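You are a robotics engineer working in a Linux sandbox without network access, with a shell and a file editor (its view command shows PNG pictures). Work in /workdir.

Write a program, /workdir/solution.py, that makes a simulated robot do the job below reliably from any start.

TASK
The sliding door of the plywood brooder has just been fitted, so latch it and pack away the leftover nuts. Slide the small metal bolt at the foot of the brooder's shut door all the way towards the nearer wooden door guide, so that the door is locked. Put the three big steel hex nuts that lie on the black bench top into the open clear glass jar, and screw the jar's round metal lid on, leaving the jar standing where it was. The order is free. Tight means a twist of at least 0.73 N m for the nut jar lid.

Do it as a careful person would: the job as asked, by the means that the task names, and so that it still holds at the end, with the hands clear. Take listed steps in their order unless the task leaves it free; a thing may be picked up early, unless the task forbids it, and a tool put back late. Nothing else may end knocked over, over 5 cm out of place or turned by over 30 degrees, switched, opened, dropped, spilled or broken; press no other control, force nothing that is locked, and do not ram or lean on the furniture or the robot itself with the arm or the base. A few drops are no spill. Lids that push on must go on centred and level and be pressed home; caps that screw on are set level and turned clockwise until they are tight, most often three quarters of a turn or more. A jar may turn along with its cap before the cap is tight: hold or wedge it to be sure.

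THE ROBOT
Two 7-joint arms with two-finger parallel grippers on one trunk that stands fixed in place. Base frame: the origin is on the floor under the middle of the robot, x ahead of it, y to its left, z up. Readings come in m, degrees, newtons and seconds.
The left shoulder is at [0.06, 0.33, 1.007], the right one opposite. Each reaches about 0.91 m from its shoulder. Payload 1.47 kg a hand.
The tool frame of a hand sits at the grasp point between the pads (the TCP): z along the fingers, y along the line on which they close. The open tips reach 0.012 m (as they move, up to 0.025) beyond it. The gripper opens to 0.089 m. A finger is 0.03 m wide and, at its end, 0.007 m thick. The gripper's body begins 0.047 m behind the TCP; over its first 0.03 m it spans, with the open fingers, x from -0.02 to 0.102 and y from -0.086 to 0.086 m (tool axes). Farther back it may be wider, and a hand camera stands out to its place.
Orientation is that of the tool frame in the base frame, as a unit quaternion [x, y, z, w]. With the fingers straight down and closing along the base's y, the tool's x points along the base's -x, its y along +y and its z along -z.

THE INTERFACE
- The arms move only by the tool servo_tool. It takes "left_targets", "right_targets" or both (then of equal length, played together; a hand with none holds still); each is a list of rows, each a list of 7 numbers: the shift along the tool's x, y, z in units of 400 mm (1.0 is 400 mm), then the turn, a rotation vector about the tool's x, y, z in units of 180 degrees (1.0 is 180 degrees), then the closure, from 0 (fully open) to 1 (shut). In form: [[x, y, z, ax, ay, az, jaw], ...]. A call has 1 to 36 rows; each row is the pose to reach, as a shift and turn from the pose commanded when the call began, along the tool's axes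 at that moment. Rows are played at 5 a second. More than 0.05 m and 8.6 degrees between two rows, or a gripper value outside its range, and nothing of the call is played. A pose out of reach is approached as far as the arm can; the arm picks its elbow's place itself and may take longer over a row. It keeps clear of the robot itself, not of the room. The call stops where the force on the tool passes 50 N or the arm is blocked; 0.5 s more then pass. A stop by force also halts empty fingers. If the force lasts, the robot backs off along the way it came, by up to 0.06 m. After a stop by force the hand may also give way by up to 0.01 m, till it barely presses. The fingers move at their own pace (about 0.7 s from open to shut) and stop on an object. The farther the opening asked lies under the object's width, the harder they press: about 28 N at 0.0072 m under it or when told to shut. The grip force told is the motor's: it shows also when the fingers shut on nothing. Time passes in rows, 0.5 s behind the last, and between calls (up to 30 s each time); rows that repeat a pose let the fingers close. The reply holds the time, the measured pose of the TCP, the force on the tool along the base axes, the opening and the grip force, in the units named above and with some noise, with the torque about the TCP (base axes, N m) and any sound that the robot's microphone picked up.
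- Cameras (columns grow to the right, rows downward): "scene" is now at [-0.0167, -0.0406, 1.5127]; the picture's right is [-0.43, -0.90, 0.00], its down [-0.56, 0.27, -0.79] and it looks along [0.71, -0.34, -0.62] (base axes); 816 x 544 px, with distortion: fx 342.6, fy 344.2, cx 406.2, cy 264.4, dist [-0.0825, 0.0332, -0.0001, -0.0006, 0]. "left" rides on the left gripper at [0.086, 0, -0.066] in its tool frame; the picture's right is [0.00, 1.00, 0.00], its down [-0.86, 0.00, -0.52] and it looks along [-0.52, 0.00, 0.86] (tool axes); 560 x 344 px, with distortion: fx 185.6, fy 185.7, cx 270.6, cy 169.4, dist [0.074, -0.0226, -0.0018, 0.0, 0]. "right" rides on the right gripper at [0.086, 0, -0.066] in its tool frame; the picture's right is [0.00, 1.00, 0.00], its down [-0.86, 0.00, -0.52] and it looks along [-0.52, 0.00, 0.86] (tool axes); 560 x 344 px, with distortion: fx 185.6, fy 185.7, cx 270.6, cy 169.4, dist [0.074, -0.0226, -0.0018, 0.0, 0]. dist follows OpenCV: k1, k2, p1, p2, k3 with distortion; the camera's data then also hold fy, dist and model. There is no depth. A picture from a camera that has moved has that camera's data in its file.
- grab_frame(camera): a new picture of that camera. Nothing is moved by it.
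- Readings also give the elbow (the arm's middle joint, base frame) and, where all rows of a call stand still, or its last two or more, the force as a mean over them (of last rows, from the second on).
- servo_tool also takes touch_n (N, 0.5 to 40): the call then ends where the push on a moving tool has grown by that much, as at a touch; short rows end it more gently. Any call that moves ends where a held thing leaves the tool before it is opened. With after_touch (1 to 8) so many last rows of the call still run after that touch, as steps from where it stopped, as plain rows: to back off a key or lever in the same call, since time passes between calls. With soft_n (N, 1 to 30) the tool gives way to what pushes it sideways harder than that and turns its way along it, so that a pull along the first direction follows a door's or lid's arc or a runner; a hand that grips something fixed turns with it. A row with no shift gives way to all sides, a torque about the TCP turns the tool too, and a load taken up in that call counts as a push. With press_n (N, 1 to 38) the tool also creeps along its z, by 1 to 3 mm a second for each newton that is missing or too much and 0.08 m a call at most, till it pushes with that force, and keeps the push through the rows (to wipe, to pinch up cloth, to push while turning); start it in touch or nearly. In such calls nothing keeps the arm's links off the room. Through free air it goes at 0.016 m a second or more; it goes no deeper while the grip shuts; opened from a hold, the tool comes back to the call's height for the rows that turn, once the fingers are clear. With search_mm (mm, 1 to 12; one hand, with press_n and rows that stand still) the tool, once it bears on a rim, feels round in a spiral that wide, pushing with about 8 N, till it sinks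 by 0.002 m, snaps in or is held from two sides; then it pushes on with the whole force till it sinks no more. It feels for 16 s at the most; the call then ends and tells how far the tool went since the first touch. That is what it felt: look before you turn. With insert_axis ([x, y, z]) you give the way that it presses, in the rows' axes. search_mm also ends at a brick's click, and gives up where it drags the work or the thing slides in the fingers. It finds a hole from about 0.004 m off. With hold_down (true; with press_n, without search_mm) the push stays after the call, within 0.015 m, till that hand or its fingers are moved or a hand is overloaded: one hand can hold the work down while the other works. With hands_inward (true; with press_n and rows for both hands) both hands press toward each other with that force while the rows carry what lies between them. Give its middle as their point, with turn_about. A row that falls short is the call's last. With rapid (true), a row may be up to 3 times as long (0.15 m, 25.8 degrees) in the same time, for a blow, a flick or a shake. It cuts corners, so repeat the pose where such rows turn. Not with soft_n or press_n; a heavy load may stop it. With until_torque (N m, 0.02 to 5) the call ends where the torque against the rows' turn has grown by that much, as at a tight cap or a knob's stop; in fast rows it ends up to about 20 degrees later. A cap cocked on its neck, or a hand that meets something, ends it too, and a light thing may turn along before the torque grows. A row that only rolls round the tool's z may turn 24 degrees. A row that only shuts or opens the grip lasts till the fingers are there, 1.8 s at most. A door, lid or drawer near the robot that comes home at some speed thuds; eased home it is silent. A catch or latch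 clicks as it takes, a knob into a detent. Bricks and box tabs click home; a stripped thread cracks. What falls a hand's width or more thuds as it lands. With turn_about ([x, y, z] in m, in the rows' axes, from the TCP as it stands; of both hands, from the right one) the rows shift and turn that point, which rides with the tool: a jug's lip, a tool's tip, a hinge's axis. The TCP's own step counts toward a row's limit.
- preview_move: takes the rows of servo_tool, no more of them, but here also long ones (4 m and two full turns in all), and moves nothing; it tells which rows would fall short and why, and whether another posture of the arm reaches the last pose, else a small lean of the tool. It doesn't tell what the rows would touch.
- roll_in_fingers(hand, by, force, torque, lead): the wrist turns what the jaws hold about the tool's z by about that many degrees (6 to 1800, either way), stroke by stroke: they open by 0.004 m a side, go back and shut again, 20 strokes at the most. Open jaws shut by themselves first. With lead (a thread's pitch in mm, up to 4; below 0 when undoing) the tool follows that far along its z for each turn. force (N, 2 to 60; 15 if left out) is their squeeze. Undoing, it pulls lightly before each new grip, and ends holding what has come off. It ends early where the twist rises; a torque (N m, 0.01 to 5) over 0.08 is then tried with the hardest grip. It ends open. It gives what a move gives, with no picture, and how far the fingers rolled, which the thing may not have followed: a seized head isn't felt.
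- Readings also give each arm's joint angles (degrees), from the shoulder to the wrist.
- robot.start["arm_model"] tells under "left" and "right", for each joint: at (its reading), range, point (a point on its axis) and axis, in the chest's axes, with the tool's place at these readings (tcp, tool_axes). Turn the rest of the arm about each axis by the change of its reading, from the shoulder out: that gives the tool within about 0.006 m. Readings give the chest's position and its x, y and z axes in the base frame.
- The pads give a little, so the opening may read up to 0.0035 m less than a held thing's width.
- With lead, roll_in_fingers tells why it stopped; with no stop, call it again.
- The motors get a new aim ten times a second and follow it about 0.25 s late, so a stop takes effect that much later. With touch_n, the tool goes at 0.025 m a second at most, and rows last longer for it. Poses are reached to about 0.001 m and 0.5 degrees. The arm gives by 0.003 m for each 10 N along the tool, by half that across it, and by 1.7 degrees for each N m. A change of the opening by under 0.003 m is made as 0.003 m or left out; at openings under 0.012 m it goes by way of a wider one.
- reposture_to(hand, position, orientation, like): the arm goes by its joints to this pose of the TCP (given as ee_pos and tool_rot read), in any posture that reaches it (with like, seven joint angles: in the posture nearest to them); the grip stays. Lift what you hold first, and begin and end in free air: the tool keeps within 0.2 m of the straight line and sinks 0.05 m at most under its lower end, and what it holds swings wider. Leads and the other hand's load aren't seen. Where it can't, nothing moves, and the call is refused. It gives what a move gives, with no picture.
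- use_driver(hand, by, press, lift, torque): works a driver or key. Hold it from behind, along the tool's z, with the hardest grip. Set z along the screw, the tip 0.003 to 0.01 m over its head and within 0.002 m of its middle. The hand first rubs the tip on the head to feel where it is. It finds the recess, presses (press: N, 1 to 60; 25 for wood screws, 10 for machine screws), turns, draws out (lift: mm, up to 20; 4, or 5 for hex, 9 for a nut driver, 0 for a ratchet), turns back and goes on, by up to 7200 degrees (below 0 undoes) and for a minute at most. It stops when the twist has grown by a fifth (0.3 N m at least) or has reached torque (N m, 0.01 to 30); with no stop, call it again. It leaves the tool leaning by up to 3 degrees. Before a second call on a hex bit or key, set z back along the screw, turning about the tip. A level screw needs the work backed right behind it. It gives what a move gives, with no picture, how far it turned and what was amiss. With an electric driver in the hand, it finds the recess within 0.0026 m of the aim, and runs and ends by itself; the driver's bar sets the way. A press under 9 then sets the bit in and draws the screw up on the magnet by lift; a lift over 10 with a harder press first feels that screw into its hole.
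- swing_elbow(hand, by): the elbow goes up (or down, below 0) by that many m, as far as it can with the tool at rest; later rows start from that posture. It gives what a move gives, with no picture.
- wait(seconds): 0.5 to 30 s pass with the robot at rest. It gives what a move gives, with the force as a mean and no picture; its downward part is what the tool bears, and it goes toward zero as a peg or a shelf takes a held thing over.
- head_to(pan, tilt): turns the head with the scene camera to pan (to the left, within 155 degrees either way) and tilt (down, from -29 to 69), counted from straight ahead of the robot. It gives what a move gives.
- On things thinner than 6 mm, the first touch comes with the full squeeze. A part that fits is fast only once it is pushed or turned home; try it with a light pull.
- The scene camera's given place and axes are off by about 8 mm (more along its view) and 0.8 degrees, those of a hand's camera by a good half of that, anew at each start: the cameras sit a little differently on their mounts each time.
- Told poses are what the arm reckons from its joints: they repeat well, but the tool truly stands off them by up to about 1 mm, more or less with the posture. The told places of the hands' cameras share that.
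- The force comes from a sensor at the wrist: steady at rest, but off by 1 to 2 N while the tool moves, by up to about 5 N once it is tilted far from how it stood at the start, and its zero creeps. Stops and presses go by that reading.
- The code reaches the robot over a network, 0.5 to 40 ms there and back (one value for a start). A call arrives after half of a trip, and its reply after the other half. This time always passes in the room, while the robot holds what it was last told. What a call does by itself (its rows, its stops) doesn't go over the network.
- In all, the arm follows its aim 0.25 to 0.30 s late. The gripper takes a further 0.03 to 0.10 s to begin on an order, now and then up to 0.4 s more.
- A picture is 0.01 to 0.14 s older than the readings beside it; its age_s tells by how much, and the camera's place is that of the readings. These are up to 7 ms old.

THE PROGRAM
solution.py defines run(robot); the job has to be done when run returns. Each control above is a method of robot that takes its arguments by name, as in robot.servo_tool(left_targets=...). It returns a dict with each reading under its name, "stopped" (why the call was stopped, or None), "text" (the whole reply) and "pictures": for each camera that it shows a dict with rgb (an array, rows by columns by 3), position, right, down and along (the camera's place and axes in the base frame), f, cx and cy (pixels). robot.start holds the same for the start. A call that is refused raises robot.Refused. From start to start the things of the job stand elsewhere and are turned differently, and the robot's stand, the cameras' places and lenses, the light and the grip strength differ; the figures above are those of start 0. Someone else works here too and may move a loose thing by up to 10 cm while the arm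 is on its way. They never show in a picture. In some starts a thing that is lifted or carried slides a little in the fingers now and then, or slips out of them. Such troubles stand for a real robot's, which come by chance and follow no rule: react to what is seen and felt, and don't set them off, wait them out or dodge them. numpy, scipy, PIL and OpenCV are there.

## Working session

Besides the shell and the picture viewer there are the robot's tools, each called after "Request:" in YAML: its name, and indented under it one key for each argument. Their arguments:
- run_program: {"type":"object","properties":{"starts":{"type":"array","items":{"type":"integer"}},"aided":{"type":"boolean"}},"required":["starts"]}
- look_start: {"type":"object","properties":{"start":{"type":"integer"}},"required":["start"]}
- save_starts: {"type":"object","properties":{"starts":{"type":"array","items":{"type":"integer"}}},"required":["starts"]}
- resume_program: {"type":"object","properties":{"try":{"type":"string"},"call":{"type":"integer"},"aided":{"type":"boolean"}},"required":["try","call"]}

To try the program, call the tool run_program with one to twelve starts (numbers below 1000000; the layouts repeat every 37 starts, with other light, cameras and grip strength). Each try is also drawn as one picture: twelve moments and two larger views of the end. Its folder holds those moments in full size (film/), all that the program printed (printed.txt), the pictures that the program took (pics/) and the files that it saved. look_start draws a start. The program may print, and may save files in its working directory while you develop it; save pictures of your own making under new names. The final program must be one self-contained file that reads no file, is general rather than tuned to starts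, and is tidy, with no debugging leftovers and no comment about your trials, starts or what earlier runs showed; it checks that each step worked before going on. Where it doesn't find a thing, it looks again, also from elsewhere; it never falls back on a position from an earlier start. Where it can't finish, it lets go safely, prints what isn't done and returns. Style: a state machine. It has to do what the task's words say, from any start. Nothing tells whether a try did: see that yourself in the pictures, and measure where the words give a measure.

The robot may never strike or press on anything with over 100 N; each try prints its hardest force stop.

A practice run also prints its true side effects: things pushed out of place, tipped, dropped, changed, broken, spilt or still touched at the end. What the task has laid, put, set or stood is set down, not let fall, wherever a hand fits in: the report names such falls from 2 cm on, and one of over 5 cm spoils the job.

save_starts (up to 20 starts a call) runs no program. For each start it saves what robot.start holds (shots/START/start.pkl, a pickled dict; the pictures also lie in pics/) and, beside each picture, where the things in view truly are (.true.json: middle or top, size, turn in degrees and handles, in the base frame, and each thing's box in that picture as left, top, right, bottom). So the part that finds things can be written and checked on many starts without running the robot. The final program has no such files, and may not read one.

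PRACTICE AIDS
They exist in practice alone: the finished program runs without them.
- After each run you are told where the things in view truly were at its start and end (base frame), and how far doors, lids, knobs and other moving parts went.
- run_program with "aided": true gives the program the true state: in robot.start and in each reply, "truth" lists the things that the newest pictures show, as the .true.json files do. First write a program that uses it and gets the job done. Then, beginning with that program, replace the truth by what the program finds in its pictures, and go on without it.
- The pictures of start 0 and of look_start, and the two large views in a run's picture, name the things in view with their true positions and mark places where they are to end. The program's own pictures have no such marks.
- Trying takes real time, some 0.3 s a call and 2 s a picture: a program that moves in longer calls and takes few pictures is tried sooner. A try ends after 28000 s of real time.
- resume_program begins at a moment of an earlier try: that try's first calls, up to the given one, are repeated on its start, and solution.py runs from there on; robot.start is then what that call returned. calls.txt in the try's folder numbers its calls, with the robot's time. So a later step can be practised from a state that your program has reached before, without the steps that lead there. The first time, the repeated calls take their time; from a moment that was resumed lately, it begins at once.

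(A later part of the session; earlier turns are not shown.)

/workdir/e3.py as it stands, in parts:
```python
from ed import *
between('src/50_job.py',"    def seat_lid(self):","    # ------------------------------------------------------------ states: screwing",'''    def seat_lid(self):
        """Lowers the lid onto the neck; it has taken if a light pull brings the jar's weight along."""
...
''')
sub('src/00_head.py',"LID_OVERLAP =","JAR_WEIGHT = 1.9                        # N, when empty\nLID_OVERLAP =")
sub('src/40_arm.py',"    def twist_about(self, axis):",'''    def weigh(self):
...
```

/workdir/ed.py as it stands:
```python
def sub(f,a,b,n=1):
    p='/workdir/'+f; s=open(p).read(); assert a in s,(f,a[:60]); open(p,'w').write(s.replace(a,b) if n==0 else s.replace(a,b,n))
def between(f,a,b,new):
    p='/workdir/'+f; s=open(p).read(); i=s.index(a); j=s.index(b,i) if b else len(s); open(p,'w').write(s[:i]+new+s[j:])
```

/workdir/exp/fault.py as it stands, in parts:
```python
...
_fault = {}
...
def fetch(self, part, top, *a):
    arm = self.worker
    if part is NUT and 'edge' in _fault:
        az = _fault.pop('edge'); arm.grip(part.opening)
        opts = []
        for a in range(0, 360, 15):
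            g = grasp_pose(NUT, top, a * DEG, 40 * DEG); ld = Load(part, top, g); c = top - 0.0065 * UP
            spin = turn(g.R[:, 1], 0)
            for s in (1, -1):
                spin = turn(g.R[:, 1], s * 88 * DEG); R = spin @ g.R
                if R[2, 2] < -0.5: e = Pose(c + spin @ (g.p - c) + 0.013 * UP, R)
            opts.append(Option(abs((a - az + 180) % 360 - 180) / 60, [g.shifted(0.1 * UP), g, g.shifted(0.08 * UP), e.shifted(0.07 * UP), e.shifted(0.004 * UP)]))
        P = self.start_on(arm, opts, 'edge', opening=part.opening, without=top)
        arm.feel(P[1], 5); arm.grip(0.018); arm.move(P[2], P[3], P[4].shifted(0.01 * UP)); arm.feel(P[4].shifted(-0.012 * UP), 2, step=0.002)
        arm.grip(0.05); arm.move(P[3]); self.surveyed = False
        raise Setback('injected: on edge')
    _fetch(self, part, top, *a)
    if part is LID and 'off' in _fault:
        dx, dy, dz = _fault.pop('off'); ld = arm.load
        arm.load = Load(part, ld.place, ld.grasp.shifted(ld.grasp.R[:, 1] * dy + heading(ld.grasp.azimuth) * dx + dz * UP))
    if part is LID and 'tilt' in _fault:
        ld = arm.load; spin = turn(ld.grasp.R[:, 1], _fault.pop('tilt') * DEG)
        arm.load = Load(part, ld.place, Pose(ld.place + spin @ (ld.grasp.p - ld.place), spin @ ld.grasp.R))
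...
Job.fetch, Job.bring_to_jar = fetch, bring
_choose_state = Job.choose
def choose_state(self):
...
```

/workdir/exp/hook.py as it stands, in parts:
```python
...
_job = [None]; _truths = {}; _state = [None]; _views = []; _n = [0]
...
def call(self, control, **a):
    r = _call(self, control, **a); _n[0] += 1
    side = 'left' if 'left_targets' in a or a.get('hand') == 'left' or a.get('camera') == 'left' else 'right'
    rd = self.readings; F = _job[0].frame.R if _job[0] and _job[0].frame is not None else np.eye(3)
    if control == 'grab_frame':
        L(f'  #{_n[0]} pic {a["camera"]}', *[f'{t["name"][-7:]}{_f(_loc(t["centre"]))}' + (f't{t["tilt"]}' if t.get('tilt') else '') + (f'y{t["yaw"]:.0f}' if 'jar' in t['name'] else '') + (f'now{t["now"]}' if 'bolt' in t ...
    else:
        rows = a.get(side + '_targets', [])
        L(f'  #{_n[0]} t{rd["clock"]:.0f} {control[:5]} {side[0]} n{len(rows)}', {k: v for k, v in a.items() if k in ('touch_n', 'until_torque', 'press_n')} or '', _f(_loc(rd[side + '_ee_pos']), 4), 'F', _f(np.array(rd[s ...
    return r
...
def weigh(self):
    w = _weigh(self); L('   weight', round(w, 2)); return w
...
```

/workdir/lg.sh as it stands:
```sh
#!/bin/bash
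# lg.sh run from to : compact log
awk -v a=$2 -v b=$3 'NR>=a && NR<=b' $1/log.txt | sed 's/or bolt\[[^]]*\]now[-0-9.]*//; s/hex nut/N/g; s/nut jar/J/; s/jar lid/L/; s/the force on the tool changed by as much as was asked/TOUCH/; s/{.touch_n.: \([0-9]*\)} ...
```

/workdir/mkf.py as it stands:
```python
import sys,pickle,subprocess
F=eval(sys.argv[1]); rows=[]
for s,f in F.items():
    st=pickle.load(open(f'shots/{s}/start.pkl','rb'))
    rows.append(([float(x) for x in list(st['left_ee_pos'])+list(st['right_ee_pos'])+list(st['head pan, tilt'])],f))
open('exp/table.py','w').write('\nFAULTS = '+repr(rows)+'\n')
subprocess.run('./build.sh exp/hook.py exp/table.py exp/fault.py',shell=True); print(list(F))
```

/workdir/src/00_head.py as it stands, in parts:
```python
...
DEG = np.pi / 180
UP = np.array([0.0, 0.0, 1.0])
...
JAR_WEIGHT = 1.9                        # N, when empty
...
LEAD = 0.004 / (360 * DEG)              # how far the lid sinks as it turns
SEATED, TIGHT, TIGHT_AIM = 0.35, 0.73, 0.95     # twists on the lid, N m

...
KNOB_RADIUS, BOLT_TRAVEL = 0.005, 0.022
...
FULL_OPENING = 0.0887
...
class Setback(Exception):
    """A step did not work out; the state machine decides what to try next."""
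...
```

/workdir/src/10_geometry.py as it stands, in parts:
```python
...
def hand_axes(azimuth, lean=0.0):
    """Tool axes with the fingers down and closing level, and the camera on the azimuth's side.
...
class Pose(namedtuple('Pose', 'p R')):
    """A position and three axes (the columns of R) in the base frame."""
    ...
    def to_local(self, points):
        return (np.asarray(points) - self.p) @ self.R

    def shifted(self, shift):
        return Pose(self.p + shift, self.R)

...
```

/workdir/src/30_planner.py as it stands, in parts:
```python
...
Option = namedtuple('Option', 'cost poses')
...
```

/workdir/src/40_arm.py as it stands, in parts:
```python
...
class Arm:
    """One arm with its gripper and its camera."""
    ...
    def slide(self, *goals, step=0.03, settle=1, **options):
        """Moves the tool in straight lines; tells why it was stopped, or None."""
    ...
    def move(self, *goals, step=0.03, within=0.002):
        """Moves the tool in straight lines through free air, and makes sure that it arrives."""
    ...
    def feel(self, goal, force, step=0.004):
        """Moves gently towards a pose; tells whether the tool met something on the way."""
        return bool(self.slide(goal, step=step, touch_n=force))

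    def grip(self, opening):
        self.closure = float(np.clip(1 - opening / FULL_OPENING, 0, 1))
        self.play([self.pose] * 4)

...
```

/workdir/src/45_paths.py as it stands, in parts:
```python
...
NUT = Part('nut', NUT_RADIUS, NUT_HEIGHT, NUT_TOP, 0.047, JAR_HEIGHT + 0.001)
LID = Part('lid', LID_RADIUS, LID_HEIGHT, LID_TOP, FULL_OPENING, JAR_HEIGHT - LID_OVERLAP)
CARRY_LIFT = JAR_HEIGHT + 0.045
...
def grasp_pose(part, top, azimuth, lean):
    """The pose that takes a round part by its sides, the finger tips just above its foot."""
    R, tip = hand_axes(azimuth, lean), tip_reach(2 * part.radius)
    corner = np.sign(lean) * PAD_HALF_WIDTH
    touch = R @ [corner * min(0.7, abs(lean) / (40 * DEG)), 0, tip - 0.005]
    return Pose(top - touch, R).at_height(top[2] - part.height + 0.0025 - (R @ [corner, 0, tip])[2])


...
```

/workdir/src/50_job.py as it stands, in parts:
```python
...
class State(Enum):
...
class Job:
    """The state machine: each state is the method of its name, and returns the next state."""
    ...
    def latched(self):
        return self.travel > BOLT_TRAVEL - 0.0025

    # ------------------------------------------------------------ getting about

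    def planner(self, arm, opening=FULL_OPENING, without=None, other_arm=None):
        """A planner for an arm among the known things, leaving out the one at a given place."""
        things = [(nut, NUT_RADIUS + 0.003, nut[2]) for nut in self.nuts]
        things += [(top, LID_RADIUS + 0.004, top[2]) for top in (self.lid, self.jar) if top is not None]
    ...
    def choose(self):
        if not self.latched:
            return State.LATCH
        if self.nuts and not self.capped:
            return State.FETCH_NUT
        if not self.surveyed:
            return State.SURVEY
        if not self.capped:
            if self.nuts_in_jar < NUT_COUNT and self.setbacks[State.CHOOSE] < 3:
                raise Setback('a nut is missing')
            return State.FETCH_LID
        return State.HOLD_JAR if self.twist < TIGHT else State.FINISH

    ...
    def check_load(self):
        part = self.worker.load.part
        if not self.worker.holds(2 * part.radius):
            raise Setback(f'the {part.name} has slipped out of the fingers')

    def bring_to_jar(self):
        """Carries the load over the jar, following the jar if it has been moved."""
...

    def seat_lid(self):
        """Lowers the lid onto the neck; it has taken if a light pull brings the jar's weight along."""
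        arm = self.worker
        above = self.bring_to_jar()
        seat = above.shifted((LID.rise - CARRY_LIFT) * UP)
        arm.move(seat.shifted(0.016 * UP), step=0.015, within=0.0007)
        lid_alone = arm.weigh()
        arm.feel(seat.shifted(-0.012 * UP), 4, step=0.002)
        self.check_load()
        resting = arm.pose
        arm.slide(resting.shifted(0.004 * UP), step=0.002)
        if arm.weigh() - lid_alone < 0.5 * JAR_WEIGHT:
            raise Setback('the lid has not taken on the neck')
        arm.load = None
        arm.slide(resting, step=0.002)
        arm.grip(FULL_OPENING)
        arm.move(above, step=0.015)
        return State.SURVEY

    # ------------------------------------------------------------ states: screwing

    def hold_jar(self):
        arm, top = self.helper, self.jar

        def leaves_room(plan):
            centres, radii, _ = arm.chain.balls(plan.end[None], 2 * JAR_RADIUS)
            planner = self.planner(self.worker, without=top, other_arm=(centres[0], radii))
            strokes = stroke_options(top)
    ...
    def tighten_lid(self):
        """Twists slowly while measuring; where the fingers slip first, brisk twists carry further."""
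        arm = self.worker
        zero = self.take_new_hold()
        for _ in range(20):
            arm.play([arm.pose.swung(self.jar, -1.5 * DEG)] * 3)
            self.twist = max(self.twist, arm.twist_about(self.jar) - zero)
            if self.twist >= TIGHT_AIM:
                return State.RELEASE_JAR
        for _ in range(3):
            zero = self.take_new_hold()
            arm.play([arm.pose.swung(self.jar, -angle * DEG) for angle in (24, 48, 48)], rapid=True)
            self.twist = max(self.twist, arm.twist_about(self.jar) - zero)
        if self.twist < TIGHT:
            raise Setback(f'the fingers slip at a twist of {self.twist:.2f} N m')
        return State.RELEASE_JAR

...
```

Request:
run_program:
  starts: [1,2,10,11,13]
  aided: true

```text
start 1: the program ran to its end; ended at 384 s after 210 calls; force stops 0; side effects: none; picture: runs/024_start1/film.png
truly, at the start (base frame, m): brooder door bolt middle [0.666, -0.143, 0.916], slid to 0.022 (shut 0.0, open 0.022); m-sixteen hex nut middle [0.621, 0.013, 0.886], turned -135.0 degrees; nut jar middle [0.501, 0.02, 0.931], turned -135.0 degrees; m-sixteen hex nut middle [0.677, 0.069, 0.886], turned -135.0 degrees; m-sixteen hex nut middle [0.536, -0.086, 0.886], turned -135.0 degrees; brooder door middle [0.729, -0.108, 1.038], slid to -0.0 (shut 0.0, open 0.25)
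truly, at the end (base frame, m): brooder door bolt middle [0.666, -0.143, 0.916], slid to 0.022 (shut 0.0, open 0.022); m-sixteen hex nut middle [0.621, 0.013, 0.886], turned -135.0 degrees; nut jar middle [0.5, 0.015, 0.931], turned -148.0 degrees; m-sixteen hex nut middle [0.677, 0.069, 0.886], turned -135.0 degrees; m-sixteen hex nut middle [0.536, -0.086, 0.886], turned -135.0 degrees; nut jar lid middle [0.5, 0.015, 0.981], turned -44.0 degrees; brooder door middle [0.729, -0.108, 1.038], slid to -0.0 (shut 0.0, open 0.25); vice jaw middle [0.521, 0.197, 0.821], slid to 0.096 (shut 0.0, open 0.1); vice handle middle [0.505, 0.213, 0.747], turned to 4320.0 degrees (shut 0.0, open 4500.0)
truly, parts that move: brooder door bolt slides from 0 (shut) to 22 (open) mm: 22 at the start, 22 to 22 on the way, 22 at the end; brooder door slides from 0 (shut) to 250 (open) mm: -0 at the start, -0 to -0 on the way, -0 at the end; vice jaw slides from 0 (shut) to 100 (open) mm: 96 at the start, 96 to 96 on the way, 96 at the end; vice handle turns from 0 (shut) to 4500 (open) degrees: 4320 at the start, 4320 to 4320 on the way, 4320 at the end
SEAT_LID: the lid has not taken on the neck
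TIGHTEN_LID: the fingers slip at a twist of 0.72 N m
Done: door latched, nuts in the jar, lid tightened to 0.96 N m.

start 2: the program ran to its end; ended at 703 s after 339 calls; force stops 0; side effects: none; picture: runs/024_start2/film.png
truly, at the start (base frame, m): brooder door bolt middle [0.689, -0.12, 0.916], slid to 0.022 (shut 0.0, open 0.022); m-sixteen hex nut middle [0.643, 0.035, 0.886], turned -135.0 degrees; nut jar middle [0.523, 0.043, 0.931], turned -135.0 degrees; m-sixteen hex nut middle [0.7, 0.092, 0.886], turned -135.0 degrees; m-sixteen hex nut middle [0.559, -0.064, 0.886], turned -135.0 degrees
truly, at the end (base frame, m): brooder door bolt middle [0.689, -0.12, 0.916], slid to 0.022 (shut 0.0, open 0.022); m-sixteen hex nut middle [0.532, 0.02, 0.903], turned -137.0 degrees; nut jar middle [0.527, 0.035, 0.931], turned -136.0 degrees; m-sixteen hex nut middle [0.513, 0.031, 0.89], turned -126.0 degrees; m-sixteen hex nut middle [0.542, 0.041, 0.89], turned -128.0 degrees; nut jar lid middle [0.624, 0.141, 0.886], turned -138.0 degrees; vice jaw middle [0.557, 0.232, 0.821], slid to 0.096 (shut 0.0, open 0.1); brooder door middle [0.752, -0.085, 1.038], slid to -0.0 (shut 0.0, open 0.25); vice handle middle [0.54, 0.249, 0.747], turned to 4320.0 degrees (shut 0.0, open 4500.0); plywood brooder middle [0.917, 0.089, 1.198], turned -135.0 degrees
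truly, parts that move: brooder door bolt slides from 0 (shut) to 22 (open) mm: 22 at the start, 22 to 22 on the way, 22 at the end; brooder door slides from 0 (shut) to 250 (open) mm: -0 at the start, -0 to -0 on the way, -0 at the end; vice jaw slides from 0 (shut) to 100 (open) mm: 96 at the start, 96 to 96 on the way, 96 at the end; vice handle turns from 0 (shut) to 4500 (open) degrees: 4320 at the start, 4320 to 4320 on the way, 4320 at the end
FETCH_NUT: the left arm has no clear way to edge
SEAT_LID: the lid has not taken on the neck
SEAT_LID: the lid has not taken on the neck
SEAT_LID: the lid has not taken on the neck
SEAT_LID: the lid has not taken on the neck
SEAT_LID: the lid has not taken on the neck
SEAT_LID: the lid has not taken on the neck
SEAT_LID: the lid has not taken on the neck
SEAT_LID: the lid has not taken on the neck
SEAT_LID: the lid has not taken on the neck
Not done: the lid is not on the jar; the lid is not tight.

start 10: the program ran to its end; ended at 698 s after 341 calls; force stops 0; side effects: none; picture: runs/024_start10/film.png
truly, at the start (base frame, m): brooder door bolt middle [0.644, -0.174, 0.916], slid to 0.022 (shut 0.0, open 0.022); m-sixteen hex nut middle [0.598, -0.018, 0.886], turned -135.0 degrees; nut jar middle [0.478, -0.011, 0.931], turned -135.0 degrees; m-sixteen hex nut middle [0.655, 0.038, 0.886], turned -135.0 degrees; m-sixteen hex nut middle [0.513, -0.117, 0.886], turned -135.0 degrees
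truly, at the end (base frame, m): brooder door bolt middle [0.644, -0.174, 0.916], slid to 0.022 (shut 0.0, open 0.022); m-sixteen hex nut middle [0.496, -0.024, 0.899], turned -93.0 degrees; nut jar middle [0.481, -0.018, 0.931], turned -135.0 degrees; m-sixteen hex nut middle [0.469, -0.029, 0.89], turned -149.0 degrees; m-sixteen hex nut middle [0.481, -0.001, 0.89], turned -115.0 degrees; nut jar lid middle [0.581, 0.088, 0.886], turned -137.0 degrees; brooder door middle [0.706, -0.139, 1.038], slid to -0.0 (shut 0.0, open 0.25); vice jaw middle [0.521, 0.268, 0.821], slid to 0.096 (shut 0.0, open 0.1); vice handle middle [0.505, 0.284, 0.747], turned to 4320.0 degrees (shut 0.0, open 4500.0); plywood brooder middle [0.872, 0.035, 1.198], turned -135.0 degrees
truly, parts that move: brooder door bolt slides from 0 (shut) to 22 (open) mm: 22 at the start, 22 to 22 on the way, 22 at the end; brooder door slides from 0 (shut) to 250 (open) mm: -0 at the start, -0 to -0 on the way, -0 at the end; vice jaw slides from 0 (shut) to 100 (open) mm: 96 at the start, 96 to 96 on the way, 96 at the end; vice handle turns from 0 (shut) to 4500 (open) degrees: 4320 at the start, 4320 to 4320 on the way, 4320 at the end
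FETCH_NUT: the left arm has no clear way to edge
SEAT_LID: the lid has not taken on the neck
SEAT_LID: the lid has not taken on the neck
SEAT_LID: the lid has not taken on the neck
SEAT_LID: the lid has not taken on the neck
SEAT_LID: the lid has not taken on the neck
SEAT_LID: the lid has not taken on the neck
SEAT_LID: the lid has not taken on the neck
SEAT_LID: the lid has not taken on the neck
SEAT_LID: the lid has not taken on the neck
Not done: the lid is not on the jar; the lid is not tight.

start 11: the program ran to its end; ended at 178 s after 88 calls; force stops 0; side effects: none; picture: runs/024_start11/film.png
truly, at the start (base frame, m): brooder door bolt middle [0.681, -0.199, 0.916], slid to 0.022 (shut 0.0, open 0.022); m-sixteen hex nut middle [0.636, -0.043, 0.886], turned -135.0 degrees; nut jar middle [0.515, -0.036, 0.931], turned -135.0 degrees; m-sixteen hex nut middle [0.692, 0.014, 0.886], turned -135.0 degrees; m-sixteen hex nut middle [0.551, -0.142, 0.886], turned -135.0 degrees; nut jar lid middle [0.614, 0.063, 0.886], turned -135.0 degrees; vice jaw middle [0.521, 0.126, 0.821], slid to 0.096 (shut 0.0, open 0.1)
truly, at the end (base frame, m): brooder door bolt middle [0.681, -0.199, 0.916], slid to 0.022 (shut 0.0, open 0.022); m-sixteen hex nut middle [0.636, -0.043, 0.886], turned -135.0 degrees; nut jar middle [0.517, -0.037, 0.931], turned -136.0 degrees; m-sixteen hex nut middle [0.692, 0.014, 0.886], turned -135.0 degrees; m-sixteen hex nut middle [0.551, -0.142, 0.886], turned -135.0 degrees; nut jar lid middle [0.517, -0.037, 0.981], turned -33.0 degrees; brooder door middle [0.744, -0.164, 1.038], slid to -0.0 (shut 0.0, open 0.25); vice jaw middle [0.521, 0.126, 0.821], slid to 0.096 (shut 0.0, open 0.1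); vice handle middle [0.505, 0.143, 0.747], turned to 4320.0 degrees (shut 0.0, open 4500.0)
truly, parts that move: brooder door bolt slides from 0 (shut) to 22 (open) mm: 22 at the start, 22 to 22 on the way, 22 at the end; vice jaw slides from 0 (shut) to 100 (open) mm: 96 at the start, 96 to 96 on the way, 96 at the end; brooder door slides from 0 (shut) to 250 (open) mm: -0 at the start, -0 to -0 on the way, -0 at the end; vice handle turns from 0 (shut) to 4500 (open) degrees: 4320 at the start, 4320 to 4320 on the way, 4320 at the end
Done: door latched, nuts in the jar, lid tightened to 0.97 N m.

start 13: the program ran to its end; ended at 676 s after 337 calls; force stops 0; side effects: none; picture: runs/024_start13/film.png
truly, at the start (base frame, m): brooder door bolt middle [0.562, -0.247, 0.916], slid to 0.022 (shut 0.0, open 0.022); m-sixteen hex nut middle [0.517, -0.091, 0.886], turned -135.0 degrees; nut jar middle [0.397, -0.084, 0.931], turned -135.0 degrees; m-sixteen hex nut middle [0.573, -0.035, 0.886], turned -135.0 degrees; m-sixteen hex nut middle [0.432, -0.19, 0.886], turned -135.0 degrees; nut jar lid middle [0.496, 0.015, 0.886], turned -135.0 degrees; brooder door middle [0.625, -0.212, 1.038], slid to -0.0 (shut 0.0, open 0.25); vice jaw middle [0.521, 0.197, 0.821], slid to 0.096 (shut 0.0, open 0.1)
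truly, at the end (base frame, m): brooder door bolt middle [0.562, -0.247, 0.916], slid to 0.022 (shut 0.0, open 0.022); m-sixteen hex nut middle [0.41, -0.079, 0.9], turned -74.0 degrees; nut jar middle [0.394, -0.085, 0.931], turned -135.0 degrees; m-sixteen hex nut middle [0.387, -0.081, 0.912], turned -77.0 degrees; m-sixteen hex nut middle [0.383, -0.09, 0.89], turned -137.0 degrees; nut jar lid middle [0.5, 0.019, 0.886], turned -141.0 degrees; brooder door middle [0.625, -0.212, 1.038], slid to -0.0 (shut 0.0, open 0.25); vice jaw middle [0.521, 0.197, 0.821], slid to 0.096 (shut 0.0, open 0.1); vice handle middle [0.505, 0.213, 0.747], turned to 4320.0 degrees (shut 0.0, open 4500.0); plywood brooder middle [0.79, -0.038, 1.198], turned -135.0 degrees
truly, parts that move: brooder door bolt slides from 0 (shut) to 22 (open) mm: 22 at the start, 22 to 22 on the way, 22 at the end; brooder door slides from 0 (shut) to 250 (open) mm: -0 at the start, -0 to -0 on the way, -0 at the end; vice jaw slides from 0 (shut) to 100 (open) mm: 96 at the start, 96 to 96 on the way, 96 at the end; vice handle turns from 0 (shut) to 4500 (open) degrees: 4320 at the start, 4320 to 4320 on the way, 4320 at the end
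FETCH_NUT: the nut is not seen where it was
SEAT_LID: the lid has not taken on the neck
SEAT_LID: the lid has not taken on the neck
SEAT_LID: the lid has not taken on the neck
SEAT_LID: the lid has not taken on the neck
SEAT_LID: the lid has not taken on the neck
SEAT_LID: the lid has not taken on the neck
SEAT_LID: the lid has not taken on the neck
SEAT_LID: the lid has not taken on the neck
SEAT_LID: the lid has not taken on the neck
Not done: the lid is not on the jar; the lid is not tight.
```

```bash
cd /workdir && for s in 2 11 1; do echo S$s; n=$(grep -n "== seat_lid" runs/024_start$s/log.txt | sed -n "$([ $s = 1 ] && echo 2 || echo 1)p" | cut -d: -f1); ./lg.sh runs/024_start$s $((n+3)) $((n+21)) 150 | sed 's/N\[[^]]*\]t*[0-9]*//g' | grep -v "plan\| r n4"; done; for s in 2 10 13; do grep -h weight runs/024_start$s/log.txt | tr -d '\n' | sed 's/ *weight//g'; echo; done
```

```text
S2
  #75 pic right   J[-.004 .232 .931]y-135   L[-.087 .280 1.055]y-135
   see jar 1 .15 [-.0030 .2317 .9830].64
  #76 t166 r n6  [.0008 .2291 1.0531] F [-.1 .2 -.3] Tz -.01 o.0733 g28  
  #78 t168 r n2  [-.0001 .2288 1.0180] F [-.2 .2 .1] Tz -.01 o.0733 g28  
  #79 t170 wait r n0  [-.0001 .2289 1.0180] F [-.1 .2 .0] Tz -.01 o.0733 g28  
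   weight -.0
  #80 t172 r n15 tn4 [.0011 .2296 1.0022] F [-.0 .1 .3] Tz .00 o.0733 g28 stopped in row 11 (right hand): the force on the tool changed by as mu 
  #82 t175 wait r n0  [.0010 .2293 1.0062] F [-.0 .3 -.4] Tz -.01 o.0733 g28  
   weight .4
!!  the lid has not taken on the neck
== recover #82 t175 worker right
  #83 t177 l n4  [.1248 .7494 1.2006] F [-.7 .1 -.2] Tz .01 o.0884 g0  
  #84 t178 r n3  [.0006 .2297 1.0531] F [-.3 -.0 -.2] Tz .01 o.0733 g28  
  #85 t180 r n6  [.1411 .2296 1.0517] F [.2 .2 -.7] Tz -.02 o.0733 g28  
  #86 t188 r n36 tn4 [.1408 .2306 .9090] F [-.0 .4 -.2] Tz -.02 o.0733 g28  
  #87 t189 r n3 tn4 [.1411 .2307 .9046] F [-.1 .2 .6] Tz .01 o.0733 g28 stopped in row 3 (right hand): the force on the tool changed by as muc 
S11
  #18 pic right   J[-.002 .233 .931]y-135   L[-.074 .251 1.060]y-135
   see jar 1 .15 [-.0017 .2318 .9830]1.00
  #19 t41 r n5  [.0015 .2307 1.0545] F [.4 .6 -.5] Tz -.03 o.0740 g28  
  #21 t44 wait r n0  [.0018 .2307 1.0209] F [.2 -.2 -.2] Tz .01 o.0740 g28  
   weight .2
  #22 t47 r n16 tn4 [.0019 .2311 1.0000] F [-.1 .3 .4] Tz .00 o.0740 g28 stopped in row 14 (right hand): the force on the tool changed by as mu 
  #24 t50 wait r n0  [.0013 .2314 1.0034] F [-.0 .6 -2.3] Tz -.01 o.0740 g28  
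   weight 2.3
  #25 t52 r n3  [.0019 .2307 1.0000] F [.1 1.1 -.4] Tz -.02 o.0740 g28  
  #27 t55 r n5  [.0015 .2314 1.0565] F [.3 .1 -.3] Tz -.01 o.0884 g0  
== survey #27 t55 worker right
  #28 t59 r n20  [.0133 .2662 1.1598] F [.3 .0 -.2] Tz -.02 o.0884 g0  
  #29 pic right   J[-.001 .231 .931]y-135   L[-.001 .231 .984]y-135
  #30 t63 r n16  [.0332 .1897 1.0917] F [-.0 .3 -.1] Tz -.01 o.0884 g0  
S1
  #53 pic left   J[-.001 .232 .931]y-135   L[-.041 .272 1.055]y-126
   see jar 1 .15 [-.0011 .2321 .9830]1.00
  #54 t111 l n5  [-.0008 .2313 1.0482] F [-.3 .0 -.1] Tz .00 o.0732 g28  
  #55 t112 l n4  [-.0016 .2314 1.0138] F [-.1 -.1 -.2] Tz .00 o.0732 g28  
  #56 t114 wait r n0  [-.4751 .1141 1.1999] F [-.1 -.2 .1] Tz .01 o.0888 g0  
   weight .3
  #57 t116 l n16 tn4 [-.0015 .2309 .9979] F [.0 .0 .3] Tz .02 o.0732 g28 stopped in row 11 (left hand): the force on the tool changed by as muc 
  #58 t118 l n4  [-.0011 .2315 1.0014] F [-.1 -.1 -1.8] Tz .00 o.0732 g28  
  #59 t119 wait r n0  [-.4751 .1141 1.1999] F [-.1 -.1 -.1] Tz .00 o.0888 g0  
   weight 2.1
  #60 t121 l n3  [-.0012 .2314 .9980] F [.2 .2 -1.7] Tz .01 o.0732 g28  
  #61 t122 l n4  [-.0014 .2312 .9984] F [.2 .4 .2] Tz .00 o.0888 g0  
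  #62 t124 l n5  [-.0010 .2306 1.0485] F [.1 -.0 .1] Tz .00 o.0888 g0  
== survey #62 t124 worker left
  #63 t129 l n24  [-.0098 .2406 1.1604] F [.1 .1 -.1] Tz .00 o.0888 g0  
  #64 pic left   J[-.001 .232 .931]y-135   L[-.001 .232 .984]y-126
  #65 t132 l n6  [.0559 .2068 1.0936] F [-.1 .2 .2] Tz .00 o.0888 g0  
 -0.0 0.4 0.2 0.3 -0.2 -0.3 0.1 -0.0 -0.1 -0.3 -0.2 -0.2 -0.0 -0.3 0.3 -0.1 -0.3 -0.0
 0.4 0.6 0.4 0.2 0.3 0.4 0.5 0.3 0.4 0.7 0.1 0.3 0.4 0.5 0.3 0.7 0.2 0.7
 0.6 0.5 0.4 0.5 0.6 0.7 0.3 0.9 0.8 0.6 0.9 0.7 0.7 0.7 0.5 0.4 0.5 0.5
```

```bash
cd /workdir && for s in 10 13; do echo S$s; for k in 1 2; do n=$(grep -n "== seat_lid" runs/024_start$s/log.txt | sed -n "${k}p" | cut -d: -f1); ./lg.sh runs/024_start$s $((n+1)) $((n+14)) 150 | sed 's/N\[[^]]*\]t*[0-9]*//g' | grep -v " r n4  \[-.4\|wait"; done; done; grep -h "plan\|== seat" runs/024_start2/log.txt | grep -A1 "== seat" | grep plan | head -3
```

```text
S10
   plan cost .16 route 0 az 330 lean -12
  #79 t161 r n8  [-.0640 .2680 1.0707] F [.6 -.0 -.5] Tz .00 o.0733 g21  
  #80 pic right   J[-.001 .232 .931]y-135   L[-.066 .269 1.054]y-135
   see jar 1 .15 [-.0017 .2318 .9830].98
  #81 t163 r n5  [.0007 .2306 1.0507] F [.1 -.1 -.4] Tz .00 o.0733 g22  
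  #82 t164 r n4  [.0003 .2309 1.0160] F [.2 -.1 -.3] Tz .00 o.0733 g22  
   weight .4
  #84 t168 r n16 tn4 [.0001 .2311 1.0004] F [-.3 .0 .3] Tz .01 o.0733 g21 stopped in row 10 (right hand): the force on the tool changed by as mu 
  #85 t170 r n4  [-.0001 .2306 1.0042] F [.2 -.6 -.7] Tz .02 o.0733 g22  
   weight .6
!!  the lid has not taken on the neck
== recover #86 t171 worker right
   plan cost .16 route 0 az 330 lean -12
  #109 t224 r n9  [-.0647 .2688 1.0721] F [.5 -.2 -.6] Tz -.01 o.0733 g22  
  #110 pic right   J[-.002 .231 .931]y-135   L[-.066 .269 1.055]y-135
   see jar 1 .15 [-.0021 .2314 .9830].98
  #111 t226 r n5  [-.0003 .2295 1.0512] F [.1 -.1 -.4] Tz -.01 o.0733 g22  
  #112 t227 r n4  [-.0008 .2318 1.0166] F [.2 .2 -.4] Tz -.01 o.0733 g22  
  #113 t228 r n2  [.0002 .2300 1.0166] F [.0 .0 -.4] Tz .00 o.0733 g22  
  #114 t229 r n2  [-.0003 .2311 1.0164] F [.3 -.0 -.4] Tz .00 o.0733 g21  
   weight .4
  #116 t233 r n15 tn4 [-.0006 .2311 1.0007] F [.4 -.1 .2] Tz -.01 o.0733 g22 stopped in row 11 (right hand): the force on the tool changed by as mu 
  #117 t235 r n4  [-.0002 .2306 1.0051] F [.1 -.2 -.2] Tz .00 o.0733 g22  
   weight .2
S13
   plan cost .13 route 0 az 315 lean -0
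  #77 t151 r n8  [-.0422 .2709 1.0680] F [-.4 .0 -.5] Tz .00 o.0739 g29  
  #78 pic right   J[-.003 .232 .931]y-135   L[-.043 .271 1.054]y-135
   see jar 1 .15 [-.0024 .2316 .9830]1.00
  #79 t152 r n4  [-.0014 .2307 1.0476] F [-.4 -.1 -.4] Tz .00 o.0739 g29  
  #80 t154 r n4  [-.0022 .2320 1.0140] F [.1 -.2 -.2] Tz .01 o.0739 g28  
  #81 t155 r n2  [-.0023 .2318 1.0130] F [-.4 -.2 -.3] Tz .00 o.0739 g28  
   weight .6
  #83 t159 r n15 tn4 [-.0017 .2309 .9976] F [.1 -.6 -.1] Tz .00 o.0739 g28 stopped in row 10 (right hand): the force on the tool changed by as mu 
  #84 t160 r n4  [-.0015 .2313 1.0022] F [-.4 -.1 -.4] Tz .00 o.0739 g28  
   weight .5
!!  the lid has not taken on the neck
   plan cost .14 route 0 az 240 lean -0
  #108 t214 r n6  [.0253 .2793 1.0691] F [-.2 -.1 -.4] Tz .00 o.0733 g28  
  #109 pic right   J[-.004 .231 .931]y-135   L[.026 .279 1.055]y-135
   see jar 1 .15 [-.0027 .2312 .9830]1.00
  #110 t215 r n4  [-.0027 .2314 1.0484] F [-.8 .4 -.6] Tz -.01 o.0733 g28  
  #111 t216 r n4  [-.0029 .2309 1.0135] F [-.2 -.2 -.4] Tz .00 o.0733 g28  
   weight .4
  #113 t221 r n16 tn4 [-.0037 .2312 .9980] F [-1.2 -.4 -.2] Tz -.01 o.0733 g28 stopped in row 11 (right hand): the force on the tool changed by as mu 
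  #114 t222 r n4  [-.0029 .2317 1.0027] F [-.6 .1 -.5] Tz -.01 o.0733 g28  
   weight .5
!!  the lid has not taken on the neck
== recover #115 t224 worker right
   plan cost 0.21 route 0 az 330 lean -24
   plan cost 0.21 route 0 az 330 lean -24
   plan cost 0.22 route 0 az 330 lean -24
```

```bash
cd /workdir && n=$(grep -n "== hold_jar" runs/024_start1/log.txt | head -1 | cut -d: -f1); m=$(grep -n "!!  the fingers slip" runs/024_start1/log.txt | head -1 | cut -d: -f1); ./lg.sh runs/024_start1 $n $((m+14)) 120 | sed 's/N\[[^]]*\]t*[0-9]*//g' | grep -v repos | awk 'NR<32 || NR>44'; grep -h "plan\|== " runs/024_start1/log.txt | tail -22
```

```text
== hold_jar #68 t137 worker left
   plan cost .97 route 0 az 0 lean -10
  #69 t142 l n13  [-.0200 .2313 1.1688] F [.0 .0 .0] Tz .00 o.0888 g0  
  #70 pic left   J[-.001 .232 .931]y-135   L[-.001 .232 .984]y-126
  #71 t143 r n4  [-.4751 .1141 1.1999] F [-.1 -.3 .0] Tz .00 o.0888 g0  
   plan cost 3.04 route 1 az 25 lean -78
  #74 t149 r n2  [-.0966 .1875 1.0545] F [-.5 -.6 .4] Tz .04 o.0888 g0  
  #75 pic left   J[-.001 .232 .931]y-135   L[-.001 .232 .984]y-126
   see capped jar 1 .012 [-.0020 .2320 .9900].99
  #76 t151 r n7  [-.0794 .1959 .9505] F [-.4 -.6 .5] Tz .06 o.0888 g0  
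  #77 pic left   J[-.001 .232 .931]y-135   L[-.001 .232 .984]y-126
   see capped jar 1 .012 [-.0019 .2321 .9900].99
  #78 t156 r n23 tn4 [-.0046 .2318 .9316] F [-.5 -.6 .6] Tz .06 o.0888 g0  
  #79 t158 r n4  [-.0046 .2318 .9316] F [-.4 -.6 .4] Tz .05 o.0748 g0  
  #80 t160 r n4  [-.0046 .2319 .9317] F [-.8 -.1 1.0] Tz .05 o.0712 g28  
== screw_lid #80 t160 worker left
   plan cost 2.95 route 0 az 45 lean 15
  #81 t162 l n8  [-.0036 .2314 1.0599] F [.3 .1 .1] Tz .01 o.0888 g0  
  #82 t166 l n17 tn5 [-.0035 .2310 .9995] F [.3 -.1 -.2] Tz .01 o.0888 g0  
  #83 t168 l n4  [-.0034 .2310 .9996] F [.4 .1 .0] Tz .01 o.0888 g0  
  #84 t169 l n2  [-.0039 .2319 .9996] F [.2 -.1 .0] Tz .01 o.0888 g0  
  #85 t171 l n4  [-.0022 .2309 1.0009] F [2.5 -2.5 1.3] Tz .00 o.0732 g28  
  #86 t174 l n13 {'until_torque': .35} [-.0028 .2315 1.0003] F [3.5 -.0 4.5] Tz .07 o.0732 g28  
  #87 t176 l n4  [-.0029 .2314 1.0003] F [-.1 -.1 -.1] Tz .00 o.0888 g0  
  #88 t178 l n8  [-.0058 .2320 .9962] F [.1 -.1 .0] Tz .01 o.0888 g0  
  #89 t179 l n2  [-.0037 .2310 .9992] F [.3 -.3 .3] Tz -.02 o.0888 g0  
  #90 t181 l n4  [-.0023 .2303 1.0006] F [1.6 -2.6 1.4] Tz -.01 o.0732 g28  
  #91 t184 l n13 {'until_torque': .35} [-.0035 .2315 .9999] F [3.0 .6 5.0] Tz .09 o.0732 g28  
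  #92 t186 l n4  [-.0034 .2314 .9997] F [-.4 -.1 .1] Tz .00 o.0888 g0  
  #93 t188 l n8  [-.0059 .2322 .9960] F [-.3 .0 .2] Tz .01 o.0888 g0  
  #94 t190 l n2  [-.0037 .2311 .9986] F [.1 -.2 .1] Tz -.01 o.0888 g0  
  #108 t219 l n8  [-.0057 .2325 .9943] F [.0 .3 -.2] Tz .02 o.0884 g0  
  #109 t220 l n2  [-.0039 .2308 .9966] F [.4 .1 .1] Tz -.01 o.0884 g0  
  #110 t222 l n4  [-.0028 .2301 .9980] F [1.8 -2.1 1.3] Tz .02 o.0728 g27  
  #111 t223 l n13 {'until_torque': .35} [-.0031 .2305 .9980] F [.3 -.8 .4] Tz -.20 o.0728 g28 stopped in row 5 (left han
== tighten_lid #111 t223 worker left
  #112 t225 l n4  [-.0031 .2305 .9979] F [-.1 .0 .0] Tz .00 o.0888 g0  
  #113 t226 l n3  [-.0034 .2314 .9965] F [-.0 -.1 -.1] Tz .00 o.0888 g0  
  #114 t228 l n4  [-.0026 .2307 .9973] F [2.4 -.0 2.3] Tz .01 o.0740 g28  
  #115 t229 l n3  [-.0025 .2302 .9973] F [2.5 -.4 2.3] Tz .52 o.0740 g28  
  #116 t230 l n3  [-.0027 .2306 .9973] F [2.0 -2.6 1.8] Tz .54 o.0740 g28  
  #117 t231 l n3  [-.0027 .2304 .9973] F [2.5 -.0 2.6] Tz .60 o.0740 g28  
  #118 t233 l n3  [-.0027 .2304 .9973] F [2.0 -2.1 2.2] Tz .66 o.0740 g28  
  #119 t234 l n3  [-.0027 .2304 .9973] F [1.7 -2.0 2.5] Tz .72 o.0740 g27  
  #120 t235 l n3  [-.0039 .2306 .9972] F [1.1 -2.0 3.2] Tz .59 o.0740 g28  
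  #121 t236 l n3  [-.0046 .2308 .9974] F [1.3 -3.3 2.9] Tz .46 o.0740 g28  
  #122 t237 l n3  [-.0053 .2309 .9974] F [.3 -4.0 2.6] Tz .44 o.0740 g28  
  #123 t239 l n3  [-.0054 .2308 .9974] F [-.3 -2.8 2.5] Tz .48 o.0740 g28  
  #124 t240 l n3  [-.0058 .2311 .9973] F [-1.2 -2.9 2.6] Tz .35 o.0740 g28  
  #125 t241 l n3  [-.0056 .2307 .9974] F [-.9 -1.6 2.9] Tz .54 o.0740 g28  
  #126 t242 l n3  [-.0053 .2313 .9973] F [-.5 -2.3 2.5] Tz .64 o.0740 g28  
  #127 t243 l n3  [-.0046 .2313 .9974] F [-1.1 -2.3 2.2] Tz .67 o.0740 g28  
  #128 t245 l n3  [-.0036 .2315 .9975] F [.4 -2.0 3.0] Tz .60 o.0740 g28  
  #129 t246 l n3  [-.0031 .2318 .9974] F [1.2 -1.8 3.1] Tz .59 o.0740 g27  
  #130 t247 l n3  [-.0036 .2313 .9972] F [.8 -3.4 1.1] Tz .54 o.0736 g28  
  #131 t248 l n3  [-.0031 .2314 .9971] F [1.8 -2.1 2.6] Tz .58 o.0736 g28  
  #132 t249 l n3  [-.0027 .2315 .9970] F [1.7 -3.1 .9] Tz .66 o.0732 g28  
  #133 t250 l n3  [-.0026 .2316 .9971] F [2.5 -3.8 1.2] Tz .72 o.0732 g28  
  #134 t252 l n3  [-.0024 .2314 .9970] F [2.6 -2.6 .8] Tz .71 o.0728 g28  
  #135 t253 l n4  [-.0045 .2325 .9970] F [-.1 .3 -.2] Tz .02 o.0888 g0  
  #136 t255 l n6  [-.0035 .2310 .9966] F [-.1 -.1 .4] Tz .02 o.0888 g0  
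  #137 t257 l n4  [-.0038 .2312 .9968] F [-.7 .7 .9] Tz .01 o.0732 g28  
  #138 t258 l n3  [-.0034 .2313 .9969] F [.8 -2.1 .1] Tz .66 o.0732 g27  
  #139 t260 l n4  [-.0044 .2323 .9961] F [-.0 -.1 .1] Tz .01 o.0888 g0  
  #140 t262 l n8  [-.0032 .2312 .9969] F [.3 .3 -.3] Tz .00 o.0888 g0  
  #141 t263 l n4  [-.0035 .2313 .9974] F [-.6 1.2 1.5] Tz .00 o.0736 g28  
  #142 t265 l n3  [-.0035 .2322 .9978] F [.8 -2.2 1.4] Tz .68 o.0728 g28  
  #143 t266 l n4  [-.0039 .2326 .9969] F [.0 .1 .5] Tz .00 o.0888 g0  
  #144 t268 l n8  [-.0034 .2313 .9965] F [.1 .3 .1] Tz .00 o.0888 g0  
  #145 t270 l n4  [-.0039 .2314 .9970] F [.4 .4 .8] Tz .01 o.0740 g28  
  #146 t271 l n3  [-.0043 .2320 .9977] F [.8 -2.6 .2] Tz .65 o.0728 g28  
!!  the fingers slip at a twist of .72 N m
== recover #146 t271 worker left
  #147 t273 l n4  [-.0043 .2335 .9965] F [-.1 .2 .1] Tz .00 o.0888 g0  
  #148 t275 l n6  [-.0051 .2329 1.0458] F [.2 .2 .2] Tz .00 o.0888 g0  
  #149 t276 l n4  [-.0050 .2328 1.0456] F [.1 -.0 .0] Tz .00 o.0888 g0  
  #150 t278 r n4  [-.0047 .2325 .9314] F [-.6 -.6 .4] Tz .04 o.0868 g0  
  #151 t281 r n14  [-.0807 .1979 1.0449] F [-.5 -.6 .2] Tz .05 o.0868 g0  
  #152 t283 r n4  [-.0806 .1978 1.0449] F [-.6 -.5 .1] Tz .03 o.0868 g0  
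== make_room #152 t283 worker left
   plan cost .87 route 0 az 25 lean 0
  #153 t287 r n16  [-.4751 .1130 1.2001] F [-.4 -.4 -.1] Tz .00 o.0868 g0  
== survey #153 t287 worker left
   plan cost 1.00 route 0 az 70 lean 5
  #154 t290 l n11  [.0882 .2761 1.1608] F [.3 .1 .2] Tz .00 o.0888 g0  
  #155 pic left   J[-.005 .230 .931]y-148   L[-.005 .230 .981]y-43
== recover #146 t271 worker left
== make_room #152 t283 worker left
   plan cost 0.87 route 0 az 25 lean 0
== survey #153 t287 worker left
   plan cost 1.00 route 0 az 70 lean 5
   plan cost 0.35 route 0 az 355 lean -15
   plan cost 0.24 route 0 az 275 lean -15
== choose #159 t296 worker left
== hold_jar #159 t296 worker left
   plan cost 0.99 route 0 az 0 lean -10
   plan cost 1.90 route 0 az 25 lean -86
== screw_lid #169 t317 worker left
   plan cost 1.87 route 0 az 45 lean 0
== tighten_lid #175 t329 worker left
== release_jar #195 t354 worker left
   plan cost 0.90 route 0 az 24 lean 0
== survey #202 t370 worker left
   plan cost 0.96 route 0 az 70 lean 5
   plan cost 0.36 route 0 az 355 lean -15
   plan cost 0.24 route 0 az 275 lean -15
== choose #208 t379 worker left
== finish #208 t379 worker left
```

```bash
cd /workdir && cat > e4.py <<'EOF'
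from ed import *
between('src/50_job.py',"    def seat_lid(self):","    # ------------------------------------------------------------ states: screwing",'''    def seat_lid(self):
        arm = self.worker
        above = self.bring_to_jar()
        seat = above.shifted((LID.rise - CARRY_LIFT) * UP)
        arm.move(seat.shifted(0.016 * UP), step=0.015, within=0.0007)
        lid_alone = arm.weigh()
        touched = arm.feel(seat.shifted(-0.012 * UP), 4, step=0.002)
        self.check_load()
        resting = arm.pose
        if not touched or resting.p[2] > seat.p[2] + 0.0025:
            arm.slide(resting.shifted(0.004 * UP), step=0.002)
            if arm.weigh() - lid_alone < 0.5 * JAR_WEIGHT:      # else the jar has come along
                raise Setback('the lid did not sink onto the neck')
            arm.slide(resting, step=0.002)
        arm.grip(FULL_OPENING)
        arm.load = None
        arm.move(above, step=0.015)
        return State.SURVEY

''')
sub('src/00_head.py',"SEATED, TIGHT, TIGHT_AIM = 0.35, 0.73, 0.95     # twists on the lid, N m","SEATED, TIGHT, SURELY_TIGHT, TIGHT_AIM = 0.35, 0.73, 0.8, 0.95      # twists on the lid, N m")
sub('src/50_job.py',"        if self.twist < TIGHT:\n            raise","        if not self.tight:\n            raise")
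sub('src/50_job.py',"State.HOLD_JAR if self.twist < TIGHT else State.FINISH","State.FINISH if self.tight else State.HOLD_JAR")
sub('src/50_job.py',"""        return self.travel > BOLT_TRAVEL - 0.0025
""",'''        return self.travel > BOLT_TRAVEL - 0.0025

    @property
    def tight(self):
        """A margin is asked for at first, and given up if new holds cannot win it."""
        return self.twist >= (SURELY_TIGHT if self.setbacks[State.TIGHTEN_LID] < 4 else TIGHT)
''')
between('exp/fault.py',"        opts = []\n","        P = self.start_on","""        opts = []; top = min(self.nuts, key=lambda n: self.frame.to_local(n)[0] * _fault.get('which', 1))
        for a, (l0, l1) in product(range(0, 360, 15), ((20, -52), (-50, 22))):
            g = grasp_pose(NUT, top, a * DEG, l0 * DEG); c = top - 0.0065 * UP
            R = hand_axes(a * DEG, l1 * DEG); spin = R @ g.R.T
            e = Pose(c + spin @ (g.p - c) + 0.011 * UP, R)
            opts.append(Option(abs((a - az + 180) % 360 - 180) / 60, [g.shifted(0.12 * UP), g, g.shifted(0.12 * UP), e.shifted(0.11 * UP), e.shifted(0.004 * UP)]))
""")
sub('exp/fault.py',"_choose_state = Job.choose","""_w = Arm.weigh
def w2(self):
    w = _w(self)
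    if _fault.get('accept'): _fault['accept'] += 1; return w + (3 if _fault['accept'] == 3 else 0)
    return w
Arm.weigh = w2
_choose_state = Job.choose""")
sub('exp/hook.py',"or a.get('camera') == 'left' else","or a.get('camera') == 'left' or control == 'wait' and _job[0].worker.side == 'left' else")
EOF
python3 e4.py; python3 mkf.py "{1:dict(nonuts=1,off=(0.004,0,0),accept=1),2:dict(edge=315),10:dict(edge=0,which=-1),11:dict(nonuts=1,off=(0.0,0.007,0.0),accept=1)}"
```

```text
1603 solution.py
[1, 2, 10, 11]
```

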